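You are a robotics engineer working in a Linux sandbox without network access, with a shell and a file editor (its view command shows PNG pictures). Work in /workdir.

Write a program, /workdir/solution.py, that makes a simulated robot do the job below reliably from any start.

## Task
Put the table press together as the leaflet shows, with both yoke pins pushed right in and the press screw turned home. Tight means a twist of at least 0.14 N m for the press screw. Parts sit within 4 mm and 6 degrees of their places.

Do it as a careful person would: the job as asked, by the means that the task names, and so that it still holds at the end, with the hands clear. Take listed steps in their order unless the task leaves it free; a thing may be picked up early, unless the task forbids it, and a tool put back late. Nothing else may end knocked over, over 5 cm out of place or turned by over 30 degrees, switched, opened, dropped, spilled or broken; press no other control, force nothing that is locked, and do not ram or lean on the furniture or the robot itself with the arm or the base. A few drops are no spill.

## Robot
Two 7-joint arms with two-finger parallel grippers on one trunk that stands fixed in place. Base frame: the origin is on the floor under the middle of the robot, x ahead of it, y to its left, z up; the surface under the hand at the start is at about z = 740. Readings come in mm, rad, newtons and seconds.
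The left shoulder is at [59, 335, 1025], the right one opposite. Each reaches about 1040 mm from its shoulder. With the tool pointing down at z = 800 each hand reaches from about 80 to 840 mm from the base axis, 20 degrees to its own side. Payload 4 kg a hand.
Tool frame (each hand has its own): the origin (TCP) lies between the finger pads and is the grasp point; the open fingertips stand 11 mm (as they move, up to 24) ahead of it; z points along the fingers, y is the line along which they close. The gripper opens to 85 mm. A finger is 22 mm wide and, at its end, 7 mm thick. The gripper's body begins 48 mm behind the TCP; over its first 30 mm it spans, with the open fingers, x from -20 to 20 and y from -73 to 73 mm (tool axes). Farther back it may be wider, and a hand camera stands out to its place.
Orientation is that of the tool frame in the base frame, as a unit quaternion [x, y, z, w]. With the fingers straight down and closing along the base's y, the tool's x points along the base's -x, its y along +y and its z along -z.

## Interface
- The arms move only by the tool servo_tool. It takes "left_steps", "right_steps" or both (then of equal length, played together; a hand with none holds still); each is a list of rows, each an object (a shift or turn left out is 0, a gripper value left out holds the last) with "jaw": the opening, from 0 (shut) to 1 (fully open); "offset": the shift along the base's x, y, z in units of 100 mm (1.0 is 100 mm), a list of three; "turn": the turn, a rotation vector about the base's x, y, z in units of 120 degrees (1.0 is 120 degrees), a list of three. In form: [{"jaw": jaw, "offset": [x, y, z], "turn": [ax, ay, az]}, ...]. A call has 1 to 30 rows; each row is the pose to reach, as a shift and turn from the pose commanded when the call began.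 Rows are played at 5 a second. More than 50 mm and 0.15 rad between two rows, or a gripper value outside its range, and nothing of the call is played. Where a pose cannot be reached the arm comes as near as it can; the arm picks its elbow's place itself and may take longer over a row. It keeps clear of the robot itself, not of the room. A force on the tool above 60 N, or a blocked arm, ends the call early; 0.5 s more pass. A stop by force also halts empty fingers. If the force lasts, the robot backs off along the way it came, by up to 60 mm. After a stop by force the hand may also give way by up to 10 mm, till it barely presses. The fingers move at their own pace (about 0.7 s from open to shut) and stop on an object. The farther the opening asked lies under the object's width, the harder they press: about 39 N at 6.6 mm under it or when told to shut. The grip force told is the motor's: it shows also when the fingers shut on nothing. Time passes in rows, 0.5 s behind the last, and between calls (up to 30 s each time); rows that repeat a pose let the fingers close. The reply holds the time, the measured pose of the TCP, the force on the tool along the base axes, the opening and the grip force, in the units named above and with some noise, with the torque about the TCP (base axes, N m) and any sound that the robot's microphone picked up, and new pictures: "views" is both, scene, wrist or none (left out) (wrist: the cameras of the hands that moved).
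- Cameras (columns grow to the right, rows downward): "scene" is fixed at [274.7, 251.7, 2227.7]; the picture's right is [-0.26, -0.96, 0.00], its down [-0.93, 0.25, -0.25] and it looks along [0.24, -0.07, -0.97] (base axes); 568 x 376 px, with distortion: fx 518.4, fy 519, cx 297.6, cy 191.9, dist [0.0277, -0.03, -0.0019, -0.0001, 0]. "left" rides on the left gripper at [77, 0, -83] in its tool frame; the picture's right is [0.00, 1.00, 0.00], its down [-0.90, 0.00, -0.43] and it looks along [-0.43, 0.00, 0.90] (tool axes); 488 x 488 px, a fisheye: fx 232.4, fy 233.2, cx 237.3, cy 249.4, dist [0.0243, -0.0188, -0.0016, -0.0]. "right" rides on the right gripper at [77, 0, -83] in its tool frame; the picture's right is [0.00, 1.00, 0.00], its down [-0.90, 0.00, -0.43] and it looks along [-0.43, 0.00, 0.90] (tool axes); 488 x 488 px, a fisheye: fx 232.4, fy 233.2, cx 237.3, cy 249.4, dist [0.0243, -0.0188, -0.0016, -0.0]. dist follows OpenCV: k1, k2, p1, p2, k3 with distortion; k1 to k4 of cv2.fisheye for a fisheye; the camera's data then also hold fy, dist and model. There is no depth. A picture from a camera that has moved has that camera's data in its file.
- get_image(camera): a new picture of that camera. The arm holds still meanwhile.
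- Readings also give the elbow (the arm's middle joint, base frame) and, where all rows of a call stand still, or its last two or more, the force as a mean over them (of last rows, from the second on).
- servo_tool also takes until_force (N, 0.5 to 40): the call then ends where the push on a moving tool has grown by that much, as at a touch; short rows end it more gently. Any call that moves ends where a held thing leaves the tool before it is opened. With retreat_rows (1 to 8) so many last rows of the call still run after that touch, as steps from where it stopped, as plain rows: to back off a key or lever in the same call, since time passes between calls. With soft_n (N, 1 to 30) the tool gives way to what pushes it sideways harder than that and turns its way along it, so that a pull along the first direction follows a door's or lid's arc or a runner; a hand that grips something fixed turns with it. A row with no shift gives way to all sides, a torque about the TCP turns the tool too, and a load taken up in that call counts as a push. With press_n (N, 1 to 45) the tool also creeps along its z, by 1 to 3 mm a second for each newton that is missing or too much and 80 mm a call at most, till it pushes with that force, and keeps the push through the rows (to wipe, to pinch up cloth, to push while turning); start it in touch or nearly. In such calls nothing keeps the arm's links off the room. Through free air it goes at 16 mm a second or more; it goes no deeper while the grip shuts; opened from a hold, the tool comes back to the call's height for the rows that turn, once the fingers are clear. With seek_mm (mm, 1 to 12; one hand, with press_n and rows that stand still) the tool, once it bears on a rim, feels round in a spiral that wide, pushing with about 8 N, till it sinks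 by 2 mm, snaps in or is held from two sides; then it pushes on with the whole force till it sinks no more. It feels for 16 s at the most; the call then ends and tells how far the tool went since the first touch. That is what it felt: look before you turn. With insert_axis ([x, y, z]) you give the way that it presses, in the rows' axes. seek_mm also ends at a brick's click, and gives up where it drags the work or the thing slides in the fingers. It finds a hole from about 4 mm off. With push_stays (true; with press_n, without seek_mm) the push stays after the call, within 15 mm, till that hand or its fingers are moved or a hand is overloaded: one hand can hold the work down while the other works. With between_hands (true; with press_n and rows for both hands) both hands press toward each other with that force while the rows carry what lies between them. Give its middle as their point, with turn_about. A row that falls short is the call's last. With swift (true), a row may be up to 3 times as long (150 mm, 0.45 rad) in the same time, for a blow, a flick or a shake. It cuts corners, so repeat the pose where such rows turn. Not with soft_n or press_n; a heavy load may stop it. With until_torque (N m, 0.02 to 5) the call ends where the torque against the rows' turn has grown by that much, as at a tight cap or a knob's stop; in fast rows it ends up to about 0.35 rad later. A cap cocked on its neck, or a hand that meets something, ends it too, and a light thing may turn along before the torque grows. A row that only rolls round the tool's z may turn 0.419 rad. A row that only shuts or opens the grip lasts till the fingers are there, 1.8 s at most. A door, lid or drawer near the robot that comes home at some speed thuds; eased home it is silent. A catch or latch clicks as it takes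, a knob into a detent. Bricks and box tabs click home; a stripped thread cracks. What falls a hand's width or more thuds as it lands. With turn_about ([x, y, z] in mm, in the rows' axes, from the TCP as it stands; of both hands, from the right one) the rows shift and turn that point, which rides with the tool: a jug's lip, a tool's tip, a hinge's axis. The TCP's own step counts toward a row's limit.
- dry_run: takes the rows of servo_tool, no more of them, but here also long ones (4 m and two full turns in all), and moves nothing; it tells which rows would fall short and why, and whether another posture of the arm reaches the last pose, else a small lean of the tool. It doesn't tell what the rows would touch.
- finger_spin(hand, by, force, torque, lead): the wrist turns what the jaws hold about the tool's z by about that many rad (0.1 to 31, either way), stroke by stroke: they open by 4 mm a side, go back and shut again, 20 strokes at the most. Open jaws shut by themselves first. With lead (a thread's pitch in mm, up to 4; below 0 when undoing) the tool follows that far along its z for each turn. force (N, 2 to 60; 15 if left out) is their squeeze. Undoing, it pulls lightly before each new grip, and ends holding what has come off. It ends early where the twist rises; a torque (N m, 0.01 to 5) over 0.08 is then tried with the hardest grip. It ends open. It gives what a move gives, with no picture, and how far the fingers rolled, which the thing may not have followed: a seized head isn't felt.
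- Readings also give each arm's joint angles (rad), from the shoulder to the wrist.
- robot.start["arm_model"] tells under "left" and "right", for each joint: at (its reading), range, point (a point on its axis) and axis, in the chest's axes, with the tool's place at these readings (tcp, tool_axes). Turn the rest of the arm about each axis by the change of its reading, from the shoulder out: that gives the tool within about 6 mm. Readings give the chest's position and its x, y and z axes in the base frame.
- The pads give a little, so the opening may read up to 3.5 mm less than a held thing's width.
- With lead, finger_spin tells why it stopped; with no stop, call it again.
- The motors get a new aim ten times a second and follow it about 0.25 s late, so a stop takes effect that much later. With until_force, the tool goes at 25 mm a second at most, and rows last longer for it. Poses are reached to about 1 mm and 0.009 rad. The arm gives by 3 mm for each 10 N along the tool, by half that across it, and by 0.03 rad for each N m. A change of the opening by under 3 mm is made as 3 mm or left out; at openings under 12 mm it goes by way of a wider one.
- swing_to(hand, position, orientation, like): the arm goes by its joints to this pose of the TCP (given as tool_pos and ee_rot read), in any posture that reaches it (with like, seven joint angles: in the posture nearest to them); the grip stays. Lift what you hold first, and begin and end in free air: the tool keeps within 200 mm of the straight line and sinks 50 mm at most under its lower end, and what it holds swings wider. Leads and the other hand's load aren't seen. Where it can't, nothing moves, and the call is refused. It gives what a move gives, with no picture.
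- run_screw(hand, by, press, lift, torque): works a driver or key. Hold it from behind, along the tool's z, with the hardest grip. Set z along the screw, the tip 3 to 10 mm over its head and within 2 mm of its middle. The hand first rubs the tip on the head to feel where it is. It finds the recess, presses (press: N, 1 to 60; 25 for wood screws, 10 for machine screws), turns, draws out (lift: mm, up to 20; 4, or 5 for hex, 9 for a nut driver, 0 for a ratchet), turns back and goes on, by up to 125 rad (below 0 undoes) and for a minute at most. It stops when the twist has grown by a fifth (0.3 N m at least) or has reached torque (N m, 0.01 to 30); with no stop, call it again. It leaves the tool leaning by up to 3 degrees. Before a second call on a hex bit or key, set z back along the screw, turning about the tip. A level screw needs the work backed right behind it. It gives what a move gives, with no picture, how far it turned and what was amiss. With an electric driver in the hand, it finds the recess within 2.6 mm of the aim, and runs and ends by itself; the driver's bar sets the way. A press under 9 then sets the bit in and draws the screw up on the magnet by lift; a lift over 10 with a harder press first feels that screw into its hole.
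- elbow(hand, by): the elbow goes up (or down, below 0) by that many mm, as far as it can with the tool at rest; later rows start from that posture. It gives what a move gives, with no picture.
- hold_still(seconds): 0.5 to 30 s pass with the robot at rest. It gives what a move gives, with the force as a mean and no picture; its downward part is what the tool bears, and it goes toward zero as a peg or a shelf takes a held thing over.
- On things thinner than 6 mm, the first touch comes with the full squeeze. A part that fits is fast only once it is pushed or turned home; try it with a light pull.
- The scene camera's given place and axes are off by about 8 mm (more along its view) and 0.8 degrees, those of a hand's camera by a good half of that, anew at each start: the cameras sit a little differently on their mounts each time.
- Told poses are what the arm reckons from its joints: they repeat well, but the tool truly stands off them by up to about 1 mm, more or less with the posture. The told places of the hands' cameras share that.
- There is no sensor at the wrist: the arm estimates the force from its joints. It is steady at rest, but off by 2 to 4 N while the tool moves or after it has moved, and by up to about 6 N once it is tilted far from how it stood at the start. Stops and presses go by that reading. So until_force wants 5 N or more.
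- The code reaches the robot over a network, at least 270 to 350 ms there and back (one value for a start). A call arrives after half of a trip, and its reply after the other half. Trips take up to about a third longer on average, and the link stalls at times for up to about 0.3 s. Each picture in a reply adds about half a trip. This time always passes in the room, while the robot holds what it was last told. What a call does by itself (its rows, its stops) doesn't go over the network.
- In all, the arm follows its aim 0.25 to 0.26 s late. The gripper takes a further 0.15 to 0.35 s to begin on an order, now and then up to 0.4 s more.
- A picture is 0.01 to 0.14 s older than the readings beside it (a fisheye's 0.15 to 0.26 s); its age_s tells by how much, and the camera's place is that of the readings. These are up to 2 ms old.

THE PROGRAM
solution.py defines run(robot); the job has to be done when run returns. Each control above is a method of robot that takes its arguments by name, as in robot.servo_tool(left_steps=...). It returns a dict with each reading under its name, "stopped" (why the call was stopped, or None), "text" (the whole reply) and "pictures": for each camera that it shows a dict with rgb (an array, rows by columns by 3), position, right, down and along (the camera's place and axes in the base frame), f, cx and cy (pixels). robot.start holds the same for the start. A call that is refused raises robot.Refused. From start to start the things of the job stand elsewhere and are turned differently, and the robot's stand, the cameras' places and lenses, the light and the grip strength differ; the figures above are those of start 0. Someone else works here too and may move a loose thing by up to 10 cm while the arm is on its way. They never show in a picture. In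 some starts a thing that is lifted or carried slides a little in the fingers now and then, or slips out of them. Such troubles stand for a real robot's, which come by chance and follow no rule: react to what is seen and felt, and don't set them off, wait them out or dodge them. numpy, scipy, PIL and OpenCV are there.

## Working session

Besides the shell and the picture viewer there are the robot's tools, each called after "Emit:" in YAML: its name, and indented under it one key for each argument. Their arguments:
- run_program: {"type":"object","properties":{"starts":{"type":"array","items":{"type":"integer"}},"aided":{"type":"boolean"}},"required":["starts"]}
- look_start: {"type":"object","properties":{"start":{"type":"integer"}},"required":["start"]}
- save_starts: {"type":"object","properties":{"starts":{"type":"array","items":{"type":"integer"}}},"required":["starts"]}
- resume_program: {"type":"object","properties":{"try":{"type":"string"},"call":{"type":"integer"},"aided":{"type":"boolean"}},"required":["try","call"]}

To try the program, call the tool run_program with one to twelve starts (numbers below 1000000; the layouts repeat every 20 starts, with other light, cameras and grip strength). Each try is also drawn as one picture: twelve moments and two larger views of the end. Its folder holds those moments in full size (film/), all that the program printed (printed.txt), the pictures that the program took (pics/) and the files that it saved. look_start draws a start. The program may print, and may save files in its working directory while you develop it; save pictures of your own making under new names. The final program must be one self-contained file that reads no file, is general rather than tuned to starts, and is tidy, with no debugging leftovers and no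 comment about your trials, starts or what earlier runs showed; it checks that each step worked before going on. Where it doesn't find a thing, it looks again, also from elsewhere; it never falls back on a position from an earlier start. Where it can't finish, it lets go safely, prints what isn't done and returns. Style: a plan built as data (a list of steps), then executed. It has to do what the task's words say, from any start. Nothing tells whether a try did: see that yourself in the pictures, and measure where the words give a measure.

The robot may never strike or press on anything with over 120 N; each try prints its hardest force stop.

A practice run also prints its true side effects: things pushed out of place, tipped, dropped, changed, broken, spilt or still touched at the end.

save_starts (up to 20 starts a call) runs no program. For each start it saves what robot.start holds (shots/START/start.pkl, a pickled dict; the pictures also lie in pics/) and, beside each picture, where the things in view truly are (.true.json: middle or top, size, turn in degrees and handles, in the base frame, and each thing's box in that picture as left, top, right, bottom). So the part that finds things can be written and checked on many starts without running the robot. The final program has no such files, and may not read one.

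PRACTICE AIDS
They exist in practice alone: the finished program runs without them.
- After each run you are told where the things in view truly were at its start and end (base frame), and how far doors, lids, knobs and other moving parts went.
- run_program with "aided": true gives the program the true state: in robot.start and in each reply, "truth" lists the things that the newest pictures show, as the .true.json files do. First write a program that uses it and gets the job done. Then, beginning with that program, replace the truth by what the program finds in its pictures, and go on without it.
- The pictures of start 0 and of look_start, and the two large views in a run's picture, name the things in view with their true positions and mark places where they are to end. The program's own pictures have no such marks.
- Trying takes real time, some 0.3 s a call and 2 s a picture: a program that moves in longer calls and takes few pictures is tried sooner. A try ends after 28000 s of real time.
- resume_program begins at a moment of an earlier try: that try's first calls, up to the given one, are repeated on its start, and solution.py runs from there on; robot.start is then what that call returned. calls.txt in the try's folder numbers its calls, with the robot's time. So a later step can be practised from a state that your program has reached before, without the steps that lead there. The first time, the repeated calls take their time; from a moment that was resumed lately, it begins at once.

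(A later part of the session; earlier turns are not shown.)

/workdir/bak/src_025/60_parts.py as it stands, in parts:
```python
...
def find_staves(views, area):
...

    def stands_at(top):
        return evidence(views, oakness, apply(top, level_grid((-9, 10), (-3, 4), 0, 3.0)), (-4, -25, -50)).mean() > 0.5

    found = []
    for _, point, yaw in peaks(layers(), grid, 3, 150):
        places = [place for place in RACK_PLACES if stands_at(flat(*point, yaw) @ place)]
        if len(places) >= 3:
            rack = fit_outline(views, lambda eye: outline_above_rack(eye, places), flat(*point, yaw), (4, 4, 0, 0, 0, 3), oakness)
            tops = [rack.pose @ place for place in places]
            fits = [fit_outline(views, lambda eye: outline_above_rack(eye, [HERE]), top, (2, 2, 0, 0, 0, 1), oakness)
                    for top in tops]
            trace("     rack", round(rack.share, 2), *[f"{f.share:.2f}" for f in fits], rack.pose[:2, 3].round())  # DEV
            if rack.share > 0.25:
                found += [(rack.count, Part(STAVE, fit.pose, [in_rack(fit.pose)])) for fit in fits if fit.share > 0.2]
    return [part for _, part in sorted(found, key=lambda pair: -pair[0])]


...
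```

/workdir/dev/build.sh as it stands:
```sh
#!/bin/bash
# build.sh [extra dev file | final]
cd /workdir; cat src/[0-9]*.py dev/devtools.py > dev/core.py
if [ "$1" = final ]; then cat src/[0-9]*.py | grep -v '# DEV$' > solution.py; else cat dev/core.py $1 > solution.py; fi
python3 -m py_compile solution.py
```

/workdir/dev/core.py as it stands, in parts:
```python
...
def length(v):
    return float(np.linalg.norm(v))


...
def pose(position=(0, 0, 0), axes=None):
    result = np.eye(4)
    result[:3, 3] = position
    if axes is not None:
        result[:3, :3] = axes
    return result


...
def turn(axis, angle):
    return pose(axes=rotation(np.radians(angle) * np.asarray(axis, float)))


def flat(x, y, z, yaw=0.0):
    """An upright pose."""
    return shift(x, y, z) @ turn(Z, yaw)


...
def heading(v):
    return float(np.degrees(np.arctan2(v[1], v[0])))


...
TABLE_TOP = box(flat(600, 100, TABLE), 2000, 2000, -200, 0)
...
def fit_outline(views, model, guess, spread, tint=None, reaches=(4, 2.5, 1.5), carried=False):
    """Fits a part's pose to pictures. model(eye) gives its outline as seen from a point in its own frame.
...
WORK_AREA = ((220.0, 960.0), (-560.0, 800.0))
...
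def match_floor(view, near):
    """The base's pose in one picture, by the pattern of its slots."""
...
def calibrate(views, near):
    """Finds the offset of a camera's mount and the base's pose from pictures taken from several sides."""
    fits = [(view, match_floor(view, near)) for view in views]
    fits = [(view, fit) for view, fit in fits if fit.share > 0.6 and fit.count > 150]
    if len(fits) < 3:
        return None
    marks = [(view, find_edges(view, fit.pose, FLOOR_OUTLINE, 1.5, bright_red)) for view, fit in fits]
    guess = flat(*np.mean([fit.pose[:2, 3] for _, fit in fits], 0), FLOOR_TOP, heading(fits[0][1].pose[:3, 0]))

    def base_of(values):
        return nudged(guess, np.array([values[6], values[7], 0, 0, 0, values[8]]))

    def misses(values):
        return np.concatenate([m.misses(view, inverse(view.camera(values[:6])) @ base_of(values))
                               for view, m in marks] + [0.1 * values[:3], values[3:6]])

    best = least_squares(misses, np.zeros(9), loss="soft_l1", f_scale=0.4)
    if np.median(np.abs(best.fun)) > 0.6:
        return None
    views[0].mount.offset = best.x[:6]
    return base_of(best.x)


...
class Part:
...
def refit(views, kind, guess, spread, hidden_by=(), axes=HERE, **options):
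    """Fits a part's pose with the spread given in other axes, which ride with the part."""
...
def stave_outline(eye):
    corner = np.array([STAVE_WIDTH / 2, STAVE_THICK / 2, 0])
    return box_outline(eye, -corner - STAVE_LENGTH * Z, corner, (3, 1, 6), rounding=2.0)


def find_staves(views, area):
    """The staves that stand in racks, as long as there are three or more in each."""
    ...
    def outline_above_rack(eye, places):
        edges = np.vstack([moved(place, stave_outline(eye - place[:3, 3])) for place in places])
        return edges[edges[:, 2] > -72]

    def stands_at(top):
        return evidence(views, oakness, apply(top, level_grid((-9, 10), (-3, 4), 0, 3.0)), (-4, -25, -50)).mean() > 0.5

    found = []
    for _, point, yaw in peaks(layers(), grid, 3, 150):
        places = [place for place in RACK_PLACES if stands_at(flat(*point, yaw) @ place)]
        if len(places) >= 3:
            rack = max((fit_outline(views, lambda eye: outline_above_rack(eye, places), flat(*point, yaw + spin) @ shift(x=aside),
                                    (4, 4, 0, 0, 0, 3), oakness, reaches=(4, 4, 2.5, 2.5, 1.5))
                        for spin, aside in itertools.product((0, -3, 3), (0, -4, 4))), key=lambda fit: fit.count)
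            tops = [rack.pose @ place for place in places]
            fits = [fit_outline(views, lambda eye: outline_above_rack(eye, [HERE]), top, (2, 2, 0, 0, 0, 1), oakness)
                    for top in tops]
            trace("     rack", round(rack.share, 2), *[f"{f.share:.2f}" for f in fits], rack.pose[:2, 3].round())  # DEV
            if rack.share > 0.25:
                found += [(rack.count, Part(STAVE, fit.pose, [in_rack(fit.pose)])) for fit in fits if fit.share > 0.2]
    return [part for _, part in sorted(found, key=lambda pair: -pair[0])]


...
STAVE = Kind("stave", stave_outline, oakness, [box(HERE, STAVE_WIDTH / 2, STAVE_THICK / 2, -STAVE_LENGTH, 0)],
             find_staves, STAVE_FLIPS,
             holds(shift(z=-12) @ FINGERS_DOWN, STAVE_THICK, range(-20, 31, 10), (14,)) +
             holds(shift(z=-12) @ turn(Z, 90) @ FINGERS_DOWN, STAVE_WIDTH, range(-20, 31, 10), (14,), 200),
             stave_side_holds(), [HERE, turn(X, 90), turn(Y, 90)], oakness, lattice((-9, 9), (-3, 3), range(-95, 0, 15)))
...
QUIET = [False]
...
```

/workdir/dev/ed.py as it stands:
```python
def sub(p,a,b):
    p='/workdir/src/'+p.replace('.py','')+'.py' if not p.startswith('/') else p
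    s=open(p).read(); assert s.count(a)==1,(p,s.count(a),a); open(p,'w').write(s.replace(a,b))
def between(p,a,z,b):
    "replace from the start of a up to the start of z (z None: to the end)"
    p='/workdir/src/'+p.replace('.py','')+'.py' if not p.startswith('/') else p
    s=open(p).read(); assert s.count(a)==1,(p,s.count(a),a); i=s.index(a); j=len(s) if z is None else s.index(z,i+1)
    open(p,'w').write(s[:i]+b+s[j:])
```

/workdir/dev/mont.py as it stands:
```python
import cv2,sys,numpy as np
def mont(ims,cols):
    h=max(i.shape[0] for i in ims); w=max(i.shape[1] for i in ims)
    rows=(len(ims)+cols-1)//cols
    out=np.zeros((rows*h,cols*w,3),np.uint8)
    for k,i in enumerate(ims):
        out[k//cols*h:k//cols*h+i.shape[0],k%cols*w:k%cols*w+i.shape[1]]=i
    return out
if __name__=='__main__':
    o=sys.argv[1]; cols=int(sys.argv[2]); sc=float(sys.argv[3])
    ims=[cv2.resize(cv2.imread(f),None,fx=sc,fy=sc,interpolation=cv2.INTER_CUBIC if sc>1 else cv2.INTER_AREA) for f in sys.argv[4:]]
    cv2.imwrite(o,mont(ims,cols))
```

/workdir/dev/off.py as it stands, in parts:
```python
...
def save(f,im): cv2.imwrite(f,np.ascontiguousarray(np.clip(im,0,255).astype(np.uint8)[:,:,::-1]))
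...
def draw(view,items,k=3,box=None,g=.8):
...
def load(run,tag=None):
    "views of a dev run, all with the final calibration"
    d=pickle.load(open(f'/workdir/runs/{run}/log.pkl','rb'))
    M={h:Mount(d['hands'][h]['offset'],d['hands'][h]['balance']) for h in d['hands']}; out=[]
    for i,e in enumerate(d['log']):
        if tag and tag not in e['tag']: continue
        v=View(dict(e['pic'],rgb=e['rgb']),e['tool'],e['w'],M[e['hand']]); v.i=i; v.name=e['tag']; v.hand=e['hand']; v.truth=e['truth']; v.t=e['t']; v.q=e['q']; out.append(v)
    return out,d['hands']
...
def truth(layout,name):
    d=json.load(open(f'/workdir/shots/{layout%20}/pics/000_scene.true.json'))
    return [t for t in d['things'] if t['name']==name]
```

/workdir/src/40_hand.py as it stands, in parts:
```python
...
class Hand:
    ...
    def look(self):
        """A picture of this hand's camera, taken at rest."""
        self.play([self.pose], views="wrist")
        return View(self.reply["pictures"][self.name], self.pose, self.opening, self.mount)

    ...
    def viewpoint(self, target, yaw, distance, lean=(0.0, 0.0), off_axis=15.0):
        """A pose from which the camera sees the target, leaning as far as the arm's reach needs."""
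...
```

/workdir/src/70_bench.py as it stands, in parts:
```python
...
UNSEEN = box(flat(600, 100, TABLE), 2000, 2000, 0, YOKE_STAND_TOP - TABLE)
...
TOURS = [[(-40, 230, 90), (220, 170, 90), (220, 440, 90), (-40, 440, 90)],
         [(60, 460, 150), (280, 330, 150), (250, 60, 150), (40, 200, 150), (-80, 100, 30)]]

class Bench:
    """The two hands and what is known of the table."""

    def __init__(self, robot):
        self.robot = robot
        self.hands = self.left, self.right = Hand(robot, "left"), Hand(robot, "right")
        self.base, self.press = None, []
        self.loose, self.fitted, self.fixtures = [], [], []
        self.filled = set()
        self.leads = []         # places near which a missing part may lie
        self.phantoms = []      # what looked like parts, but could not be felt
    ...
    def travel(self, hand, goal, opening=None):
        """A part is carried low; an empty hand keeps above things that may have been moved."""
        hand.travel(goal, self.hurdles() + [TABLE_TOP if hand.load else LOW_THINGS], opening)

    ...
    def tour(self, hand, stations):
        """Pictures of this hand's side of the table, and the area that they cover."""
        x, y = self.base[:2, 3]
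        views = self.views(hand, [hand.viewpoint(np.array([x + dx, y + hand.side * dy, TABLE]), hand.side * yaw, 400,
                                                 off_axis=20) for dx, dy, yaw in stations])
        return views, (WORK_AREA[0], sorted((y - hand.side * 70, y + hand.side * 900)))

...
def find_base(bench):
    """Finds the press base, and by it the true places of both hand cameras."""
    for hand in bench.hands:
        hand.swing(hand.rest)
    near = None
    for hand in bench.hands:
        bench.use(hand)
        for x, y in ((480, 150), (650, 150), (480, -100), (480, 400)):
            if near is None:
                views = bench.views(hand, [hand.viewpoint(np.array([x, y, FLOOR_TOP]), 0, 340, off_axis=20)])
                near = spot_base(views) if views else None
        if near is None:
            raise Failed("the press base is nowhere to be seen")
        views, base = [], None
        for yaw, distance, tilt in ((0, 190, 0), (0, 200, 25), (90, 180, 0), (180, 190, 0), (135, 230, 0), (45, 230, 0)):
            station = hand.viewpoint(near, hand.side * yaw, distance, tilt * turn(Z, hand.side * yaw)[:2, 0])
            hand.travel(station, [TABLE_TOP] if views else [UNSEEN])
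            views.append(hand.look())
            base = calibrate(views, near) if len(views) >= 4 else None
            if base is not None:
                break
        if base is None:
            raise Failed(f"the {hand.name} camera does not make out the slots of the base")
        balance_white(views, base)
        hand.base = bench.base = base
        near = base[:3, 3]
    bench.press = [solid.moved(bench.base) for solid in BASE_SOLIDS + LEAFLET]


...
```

View /workdir/v/a.png

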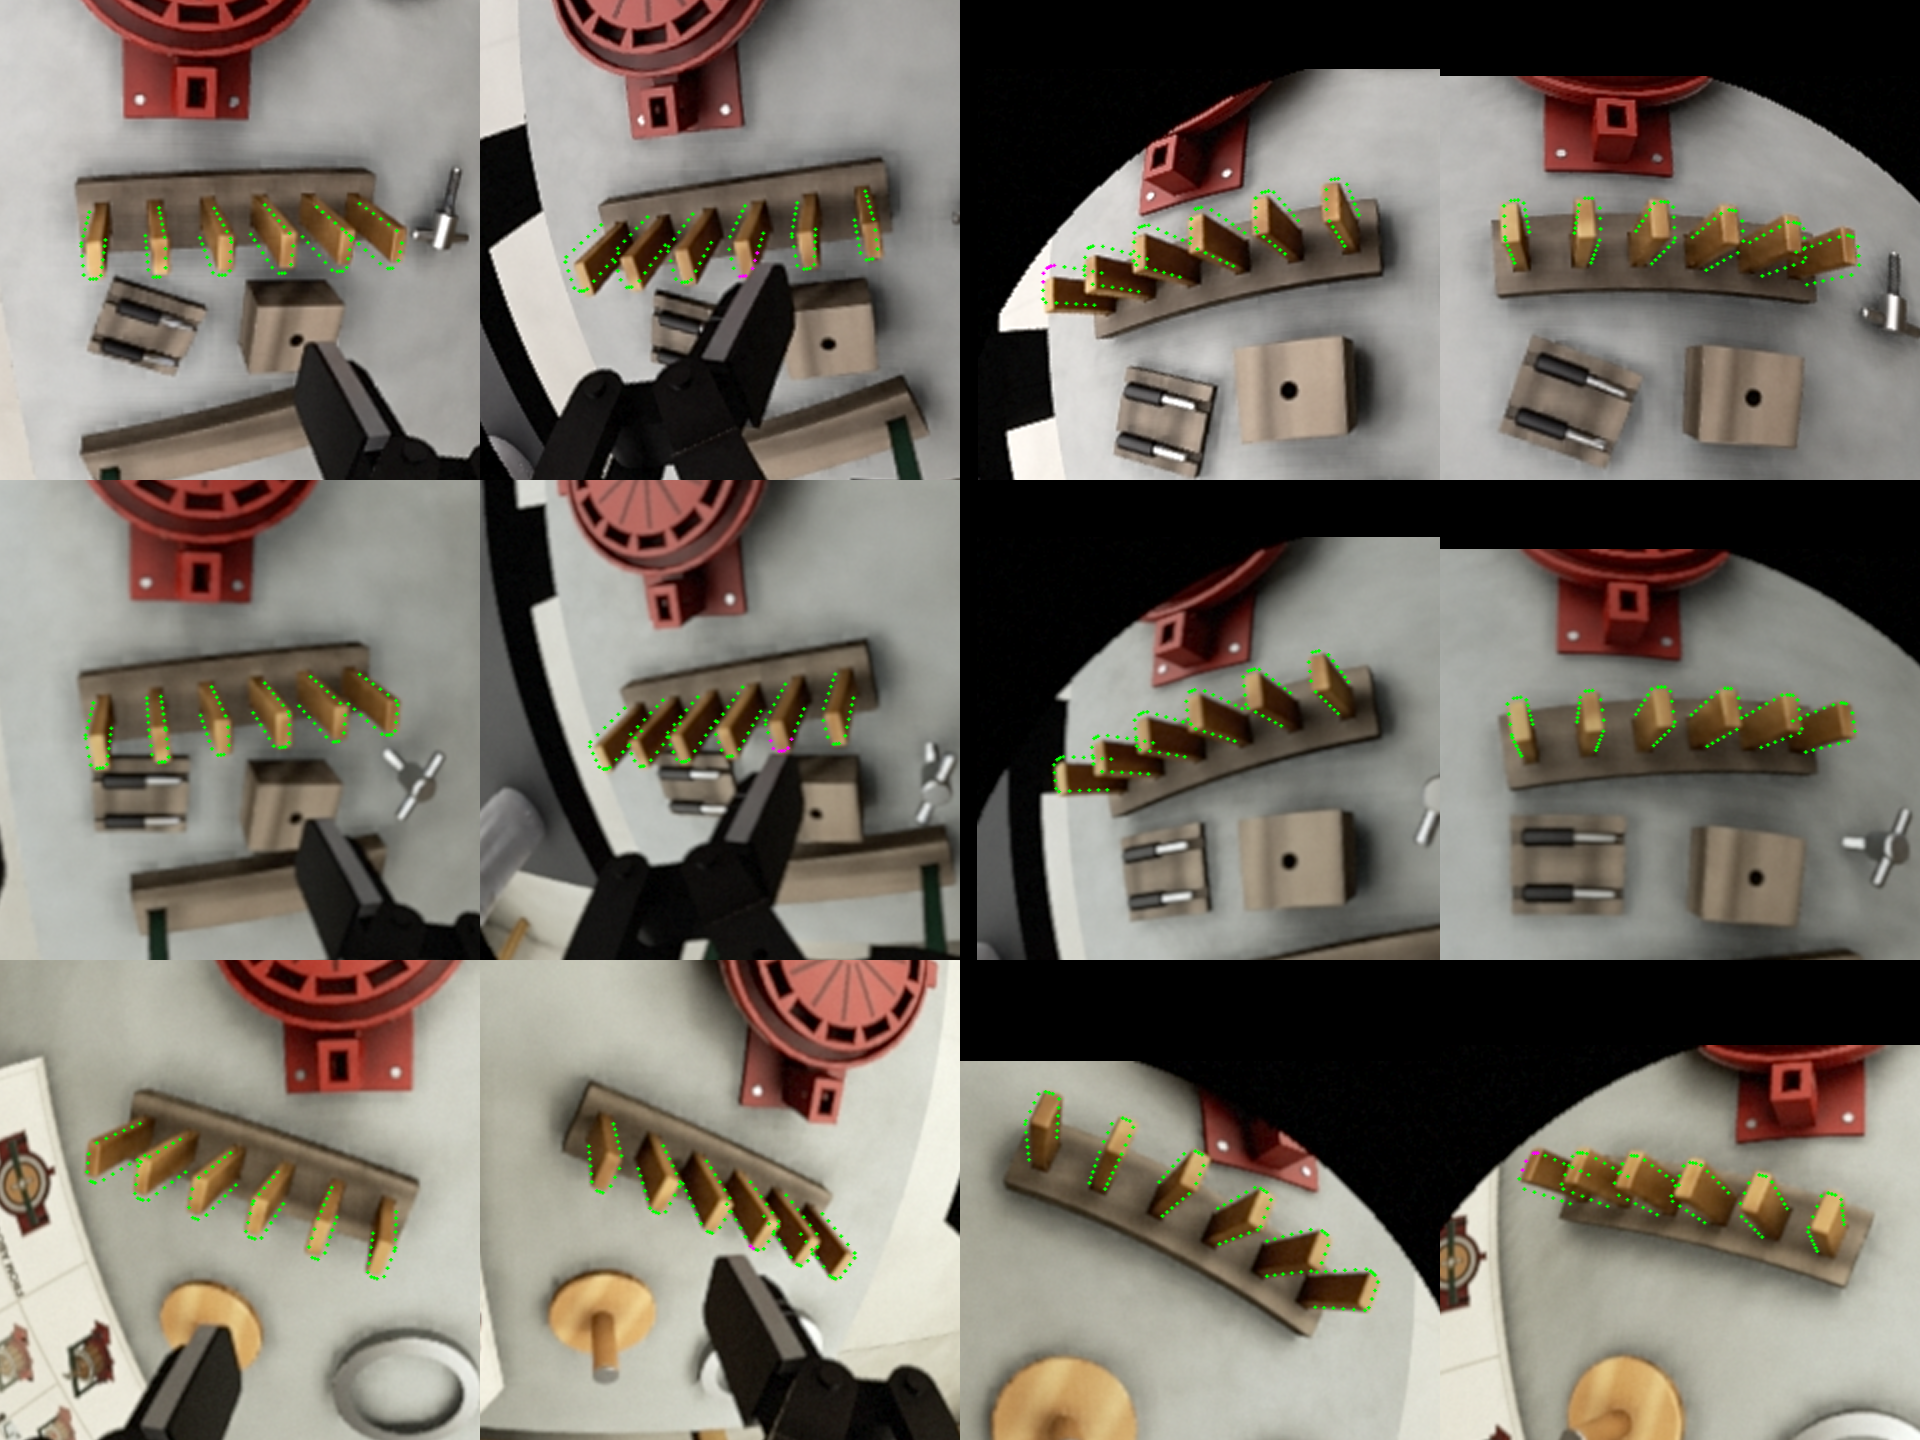

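```bash
cd /workdir; cat > /tmp/b.py <<'EOF'
import sys,re; sys.path.insert(0,'/workdir/dev')
from off import *
QUIET[0]=True
for r in sorted(glob.glob('/workdir/runs/025_*')+glob.glob('/workdir/runs/023_start8[02]')):
    run=r.split('/')[-1]; vs,H=load(run,'start'); L=int(run.split('start')[1])%20; T=np.array([t['centre'][:2] for t in truth(L,'oak stave')]); out=[]
    for hand,side in (('right',-1),('left',1)):
        g=[v for v in vs if v.hand==hand]; b=H[hand]['base']; o0=H[hand]['offset'].copy()
        sh=[(lambda f:f'{f.share:.2f}/{f.count}')(match_floor(v,b[:3,3])) for v in g[-4:-2]]
        g[0].mount.offset=np.zeros(6); b2=calibrate(g[:-2],b[:3,3])
        P=find_staves(g[-4:],(WORK_AREA[0],sorted((b[1,3]-side*70,b[1,3]+side*600))))[:6]
        E=np.array([(p.pose[:2,3]-T[np.linalg.norm(T-p.pose[:2,3],axis=1).argmin()])@p.pose[:2,:2] for p in P])
        print(run,hand,f'yaw {heading(b[:3,0]):.2f} -> {heading(b2[:3,0]):.2f}',sh,o0,g[0].mount.offset,np.abs(E).max(0).round(1),flush=True)
EOF
python3 /tmp/b.py
```

```text
023_start80 right yaw -0.00 -> -0.04 ['0.99/367', '1.00/365'] [ 2.39 -0.07  7.09 -0.16  0.1   0.13] [ 2.83  0.61  7.13  0.04 -0.04  0.13] [0.7 1.7]
023_start80 left yaw -0.76 -> 0.02 ['1.00/368', '1.00/364'] [-4.14  4.65  0.63 -0.13 -0.27  0.99] [-4.68  4.94  0.77 -0.06  0.06  0.29] [1.8 0.6]
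023_start82 right yaw 0.57 -> 0.04 ['1.00/376', '0.98/370'] [-5.4   1.93 -9.66  0.08  1.06 -0.55] [-4.03  2.68 -9.68  0.29  0.59 -0.15] [1.  1.3]
023_start82 left yaw -0.49 -> 0.02 ['1.00/373', '0.97/363'] [ 1.99 -0.16  1.62  0.18 -0.21  0.81] [ 1.45 -0.01  1.62  0.23  0.03  0.37] [1.  0.7]
025_start100 right yaw -0.23 -> -0.12 ['1.00/376', '1.00/369'] [ 1.72  0.15 -0.39  0.11  0.68 -0.07] [ 2.13  0.19 -0.4   0.12  0.59 -0.23] [1.3 1.4]
025_start100 left yaw -0.07 -> -0.05 ['1.00/370', '1.00/364'] [-2.03  0.83  1.67 -0.03 -0.07 -0.07] [-2.15  0.72  1.73 -0.06 -0.03 -0.08] [0.6 0.7]
025_start101 right yaw -0.30 -> -0.02 ['1.00/367', '0.99/371'] [ 5.59  3.42  4.31 -0.04 -0.24  0.41] [ 5.28  3.62  4.34  0.03 -0.09  0.16] [0.8 1.8]
025_start101 left yaw -0.67 -> -0.05 ['1.00/368', '0.98/368'] [ 0.31  1.76  5.68 -0.12  0.17  0.65] [-0.3   1.8   5.73 -0.1   0.48  0.11] [1.7 0.6]
025_start102 right yaw -0.36 -> -0.01 ['1.00/376', '0.98/368'] [ 3.54  1.09 -4.77 -0.42 -0.12 -0.09] [ 3.29  1.52 -4.74 -0.29  0.02 -0.41] [1.7 1. ]
025_start102 left yaw -0.23 -> -0.14 ['1.00/376', '0.98/367'] [ 1.74  5.05 -9.48  0.04 -0.23 -0.15] [ 1.46  4.59 -9.52 -0.08 -0.14 -0.21] [1.1 1.7]
025_start103 right yaw 0.05 -> -0.03 ['1.00/368', '1.00/367'] [ 0.13 -0.03  5.62 -0.36  0.09 -0.12] [ 0.15  0.26  5.65 -0.28  0.07 -0.04] [1.2 0.6]
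025_start103 left yaw 0.35 -> 0.04 ['1.00/367', '1.00/360'] [-5.87 -1.4   8.36 -0.06  0.17 -0.21] [-5.36 -1.61  8.25 -0.12 -0.03  0.04] [1.3 0.9]
025_start104 right yaw -0.11 -> -0.07 ['1.00/376', '1.00/376'] [  0.92   2.59 -14.52   0.1   -0.19   0.08] [  1.14   3.14 -14.53   0.25  -0.24   0.02] [0.7 1.8]
025_start104 left yaw -0.39 -> -0.06 ['1.00/376', '0.98/369'] [4.19 2.9  0.11 0.32 0.36 0.51] [4.15 2.97 0.09 0.34 0.44 0.2 ] [0.5 1.2]
025_start105 right yaw 0.17 -> -0.04 ['1.00/362', '0.98/365'] [ 2.    1.27  8.14 -0.91 -0.35  0.08] [ 2.    1.41  8.15 -0.87 -0.39  0.28] [1.  0.8]
025_start105 left yaw -0.17 -> 0.01 ['1.00/367', '0.98/368'] [-1.64 -2.57  6.43 -0.4   0.    0.61] [-2.04 -1.78  6.45 -0.17  0.15  0.48] [1.1 1. ]
025_start106 right yaw 1.52 -> 0.08 ['1.00/370', '1.00/376'] [-3.12  1.91  1.01  0.23  0.83 -0.71] [ 0.02  2.02  0.82  0.24 -0.32  0.36] [1.3 0.5]
025_start106 left yaw 0.29 -> 0.00 ['1.00/372', '0.98/368'] [ 1.84 -2.86  0.54 -0.09  0.6  -0.5 ] [ 2.11 -3.1   0.48 -0.17  0.47 -0.25] [0.5 1.1]
025_start107 right yaw 0.13 -> -0.03 ['0.99/373', '1.00/374'] [ 4.15 -2.03 -6.09 -0.4   0.38 -0.01] [ 4.58 -1.39 -6.08 -0.23  0.23  0.11] [1.  0.9]
025_start107 left yaw -0.15 -> -0.01 ['1.00/367', '1.00/359'] [-0.62 -2.21  9.41 -0.15 -0.33 -0.43] [-0.49 -2.08  9.4  -0.12 -0.34 -0.57] [0.8 1. ]
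025_start108 right yaw -0.26 -> -0.20 ['1.00/366', '1.00/366'] [ 2.84  1.65  8.87  0.07  0.54 -0.17] [ 2.75  1.69  8.83  0.08  0.58 -0.22] [1.6 0.4]
025_start108 left yaw 0.24 -> -0.02 ['1.00/369', '1.00/367'] [-3.07  5.46 -0.05 -0.3   0.27  0.24] [-2.77  5.61 -0.08 -0.25  0.13  0.46] [0.9 0.8]
025_start109 right yaw 0.00 -> -0.10 ['1.00/369', '0.98/369'] [-3.78  1.68 -0.82 -0.74  0.15 -0.07] [-3.46  2.32 -0.76 -0.55  0.04 -0.  ] [1.9 1.1]
025_start109 left yaw -0.18 -> -0.05 ['1.00/370', '0.98/367'] [-1.38  3.47 -0.96 -0.23  0.3   0.32] [-1.2   3.66 -0.93 -0.17  0.28  0.19] [0.5 1. ]
025_start110 right yaw 0.06 -> -0.04 ['1.00/367', '0.98/370'] [-2.76  3.41  5.99 -0.19 -0.34 -0.13] [-2.69  3.6   6.02 -0.13 -0.38 -0.05] [0.6 1.5]
025_start110 left yaw 0.15 -> -0.03 ['1.00/376', '0.98/368'] [ 0.42 -3.54 -7.11 -0.17  0.28 -0.15] [ 0.4  -3.34 -7.14 -0.12  0.27  0.03] [0.9 0.9]
025_start111 right yaw -0.00 -> 0.00 ['1.00/367', '0.99/373'] [ 2.96  2.75 -0.81 -0.41 -0.34  0.35] [ 2.58  2.64 -0.8  -0.44 -0.23  0.38] [1.6 0.6]
025_start111 left yaw 0.12 -> 0.00 ['1.00/367', '0.98/368'] [ 0.17  4.25  5.22 -0.23  0.61  0.23] [ 0.55  4.46  5.13 -0.18  0.47  0.31] [1.1 0.4]
```

```bash
cd /workdir; cat > /tmp/e.py <<'EOF'
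import sys; sys.path.insert(0,'dev')
from ed import *
between('60_parts','            rack = max((fit_outline','            tops = [rack','''            rack = fit_outline(views, lambda eye: outline_above_rack(eye, places), flat(*point, yaw), (4, 4, 0, 0, 0, 3), oakness)
''')
between('70_bench','        views, base = [], None','        if base is None:\n            raise','''        bench.base = pose(near)
        # Pictures from well aside tell the camera's roll from the base's turn.
        views, base = bench.tour(hand, TOURS[0][:2])[0], None
        for k, (yaw, distance, tilt) in enumerate(CLOSE_LOOKS):
            station = hand.viewpoint(near, hand.side * yaw, distance, tilt * turn(Z, hand.side * yaw)[:2, 0])
            hand.travel(station, [TABLE_TOP] if k else [UNSEEN])
            views.append(hand.look())
            base = calibrate(views, near) if k >= 3 else None
            if base is not None:
                break
''')
sub('70_bench','''

class Bench:''','''CLOSE_LOOKS = [(0, 190, 0), (0, 200, 25), (90, 180, 0), (180, 190, 0), (135, 230, 0), (45, 230, 0)]    # yaw, distance, tilt


class Bench:''')
sub('50_base','if len(fits) < 3:','if len(fits) < 5:')
EOF
python3 /tmp/e.py; dev/build.sh; sed -n 5,14p src/70_bench.py
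cat > /tmp/a.py <<'EOF'
import sys,re; sys.path.insert(0,'/workdir/dev')
from off import *
ims=[]
for run,i in (('025_start104',19),('025_start107',51),('023_start93',21),('023_start79',47),('023_start79',21),('022_start67',37),('023_start77',35),('025_start106',39)):
    L=int(run.split('start')[1])%20; T=np.array([t['centre'][:2] for t in truth(L,'oak stave')])
    v=[v for v in load(run,'pre stave')[0] if v.i==i][0]
    a,b=v.truth['pre']; k=np.linalg.norm(T-a[:2,3],axis=1).argmin(); t=a.copy(); t[:2,3]=T[k]
    m=lambda eye: (lambda o:o[o[:,2]>-82])(stave_outline(eye))
    ims.append(draw(v,[(b,m),(t,m)],k=4,box=110))
save('/workdir/v/a.png',mont(ims,4))
EOF
python3 /tmp/a.py
```

```text
COUNTS = {STAVE: 12, YOKE: 1, HOOP: 1, PLATE: 1, PIN: 2, BLOCK: 1, SCREW: 1}
TABLE_AROUND_BASE = ((-185.0, 400.0), (-570.0, 590.0))
OFF_TABLE = [box(shift(*middle), 1000, 1000, BELOW_FLOOR - 1, BELOW_FLOOR) for middle in ((-1185, 0), (0, -1600), (0, 1600))]
LOW_THINGS = box(flat(600, 100, TABLE), 2000, 2000, 0, PLATE_HEIGHT)
UNSEEN = box(flat(600, 100, TABLE), 2000, 2000, 0, YOKE_STAND_TOP - TABLE)
LEAFLET = [box(shift(500, 300), 190, 330, BELOW_FLOOR, 90), box(shift(500, 300), 100, 330, BELOW_FLOOR, 200)]
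TOURS = [[(-40, 230, 90), (220, 170, 90), (220, 440, 90), (-40, 440, 90)],
         [(60, 460, 150), (280, 330, 150), (250, 60, 150), (40, 200, 150), (-80, 100, 30)]]
CLOSE_LOOKS = [(0, 190, 0), (0, 200, 25), (90, 180, 0), (180, 190, 0), (135, 230, 0), (45, 230, 0)]    # yaw, distance, tilt
```

View /workdir/v/a.png

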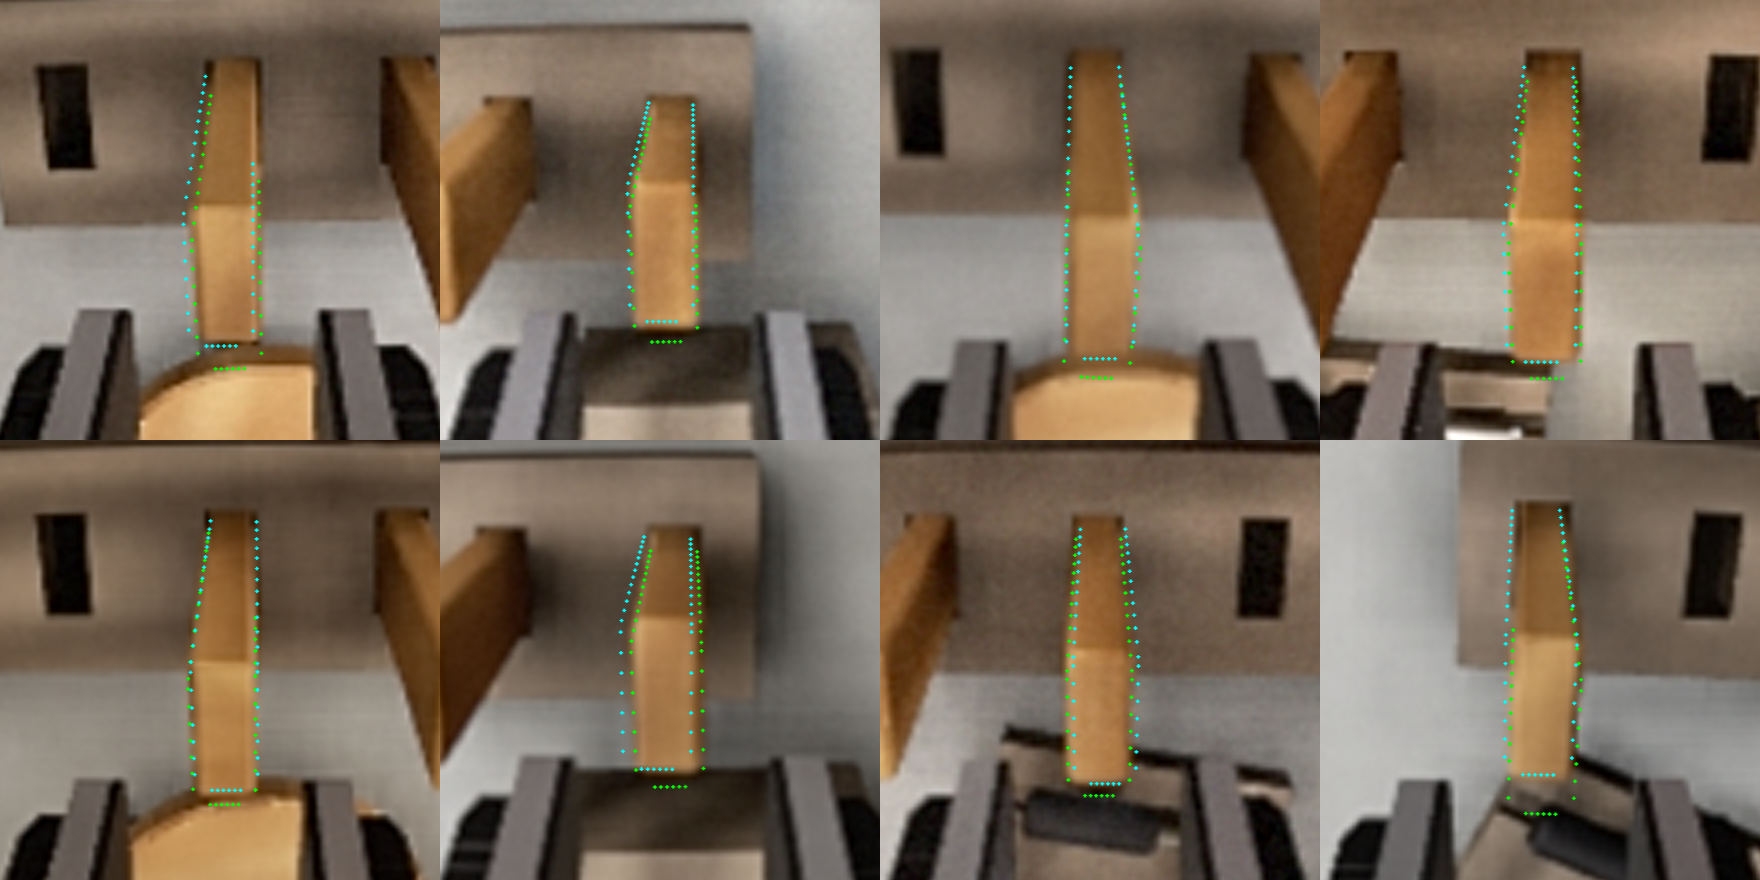

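```bash
cd /workdir; cat > /tmp/b.py <<'EOF'
import sys,re; sys.path.insert(0,'/workdir/dev')
from off import *
QUIET[0]=True; R=[]; Hd=[]
for r in sorted(glob.glob(f'/workdir/runs/{sys.argv[1]}_*')):
    run=r.split('/')[-1]; vs,H=load(run,'start'); L=int(run.split('start')[1])%20; T=np.array([t['centre'][:2] for t in truth(L,'oak stave')]); P=[]; M={}
    for hand,side in (('right',-1),('left',1)):
        g=[v for v in vs if v.hand==hand]; b=H[hand]['base']; g[0].mount.offset=np.zeros(6); b2=calibrate(g[:-2],b[:3,3]); M[hand]=g[0].mount
        P+=find_staves(g[-4:],(WORK_AREA[0],sorted((b[1,3]-side*70,b[1,3]+side*600))))[:6]
    for v in load(run,'pre stave')[0]:
        if 'pre' not in v.truth: continue
        v.mount=M[v.hand]; a=v.truth['pre'][0]; p=min(P,key=lambda p:length(p.pose[:3,3]-a[:3,3]))
        if length(p.pose[:3,3]-a[:3,3])>12 or abs(a[2,3]-846)>1: continue
        k=np.linalg.norm(T-p.pose[:2,3],axis=1).argmin(); e=lambda q:(q[:2,3]-T[k])@v.tool[:2,:2]; row=[e(p.pose)]
        for s,re_ in ((3,(7,4,2.5,1.5)),(1.5,(7,4,2.5,1.5)),(1,(7,4,2.5,1.5)),(1,(5,4,2.5,1.5)),(.7,(7,4,2.5,1.5))):
            row.append(e(refit([v],STAVE,p.pose,(s,s,0,0,0,2),p.fixture,pose(p.middle),reaches=re_).pose))
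        R.append(row)
R=np.array(R); print(len(R))
for k,n in enumerate(['guess','3','1.5','1','1 r5','.7']): print(n,'mean',R[:,k].mean(0),'std',R[:,k].std(0),'worst x',np.sort(np.abs(R[:,k,0]))[-5:].round(1))
EOF
export OMP_NUM_THREADS=1; python3 /tmp/b.py 025 > /tmp/a.out & python3 /tmp/b.py 023; wait; cat /tmp/a.out
```

```text
144
guess mean [0.05 0.  ] std [0.66 0.74] worst x [1.5 1.7 1.7 1.8 1.8]
3 mean [0.04 0.01] std [0.78 1.  ] worst x [1.7 2.4 2.7 3.  4.2]
1.5 mean [0.06 0.01] std [0.68 0.99] worst x [1.6 1.7 2.3 2.6 2.6]
1 mean [0.09 0.01] std [0.61 0.98] worst x [1.5 1.6 1.6 1.7 2. ]
1 r5 mean [0.09 0.01] std [0.61 0.98] worst x [1.5 1.6 1.6 1.7 2. ]
.7 mean [0.1  0.01] std [0.58 0.95] worst x [1.4 1.4 1.4 1.5 1.6]
144
guess mean [-0.    0.15] std [0.79 0.75] worst x [1.6 1.6 1.7 1.8 1.9]
3 mean [-0.07  0.2 ] std [0.97 0.85] worst x [1.9 1.9 2.1 3.9 4.9]
1.5 mean [-0.03  0.2 ] std [0.86 0.85] worst x [1.8 1.8 1.9 1.9 3.5]
1 mean [0.  0.2] std [0.79 0.83] worst x [1.6 1.7 1.8 1.8 1.9]
1 r5 mean [0.  0.2] std [0.79 0.83] worst x [1.6 1.7 1.8 1.8 1.9]
.7 mean [0.03 0.19] std [0.77 0.82] worst x [1.6 1.6 1.7 1.8 1.8]
```

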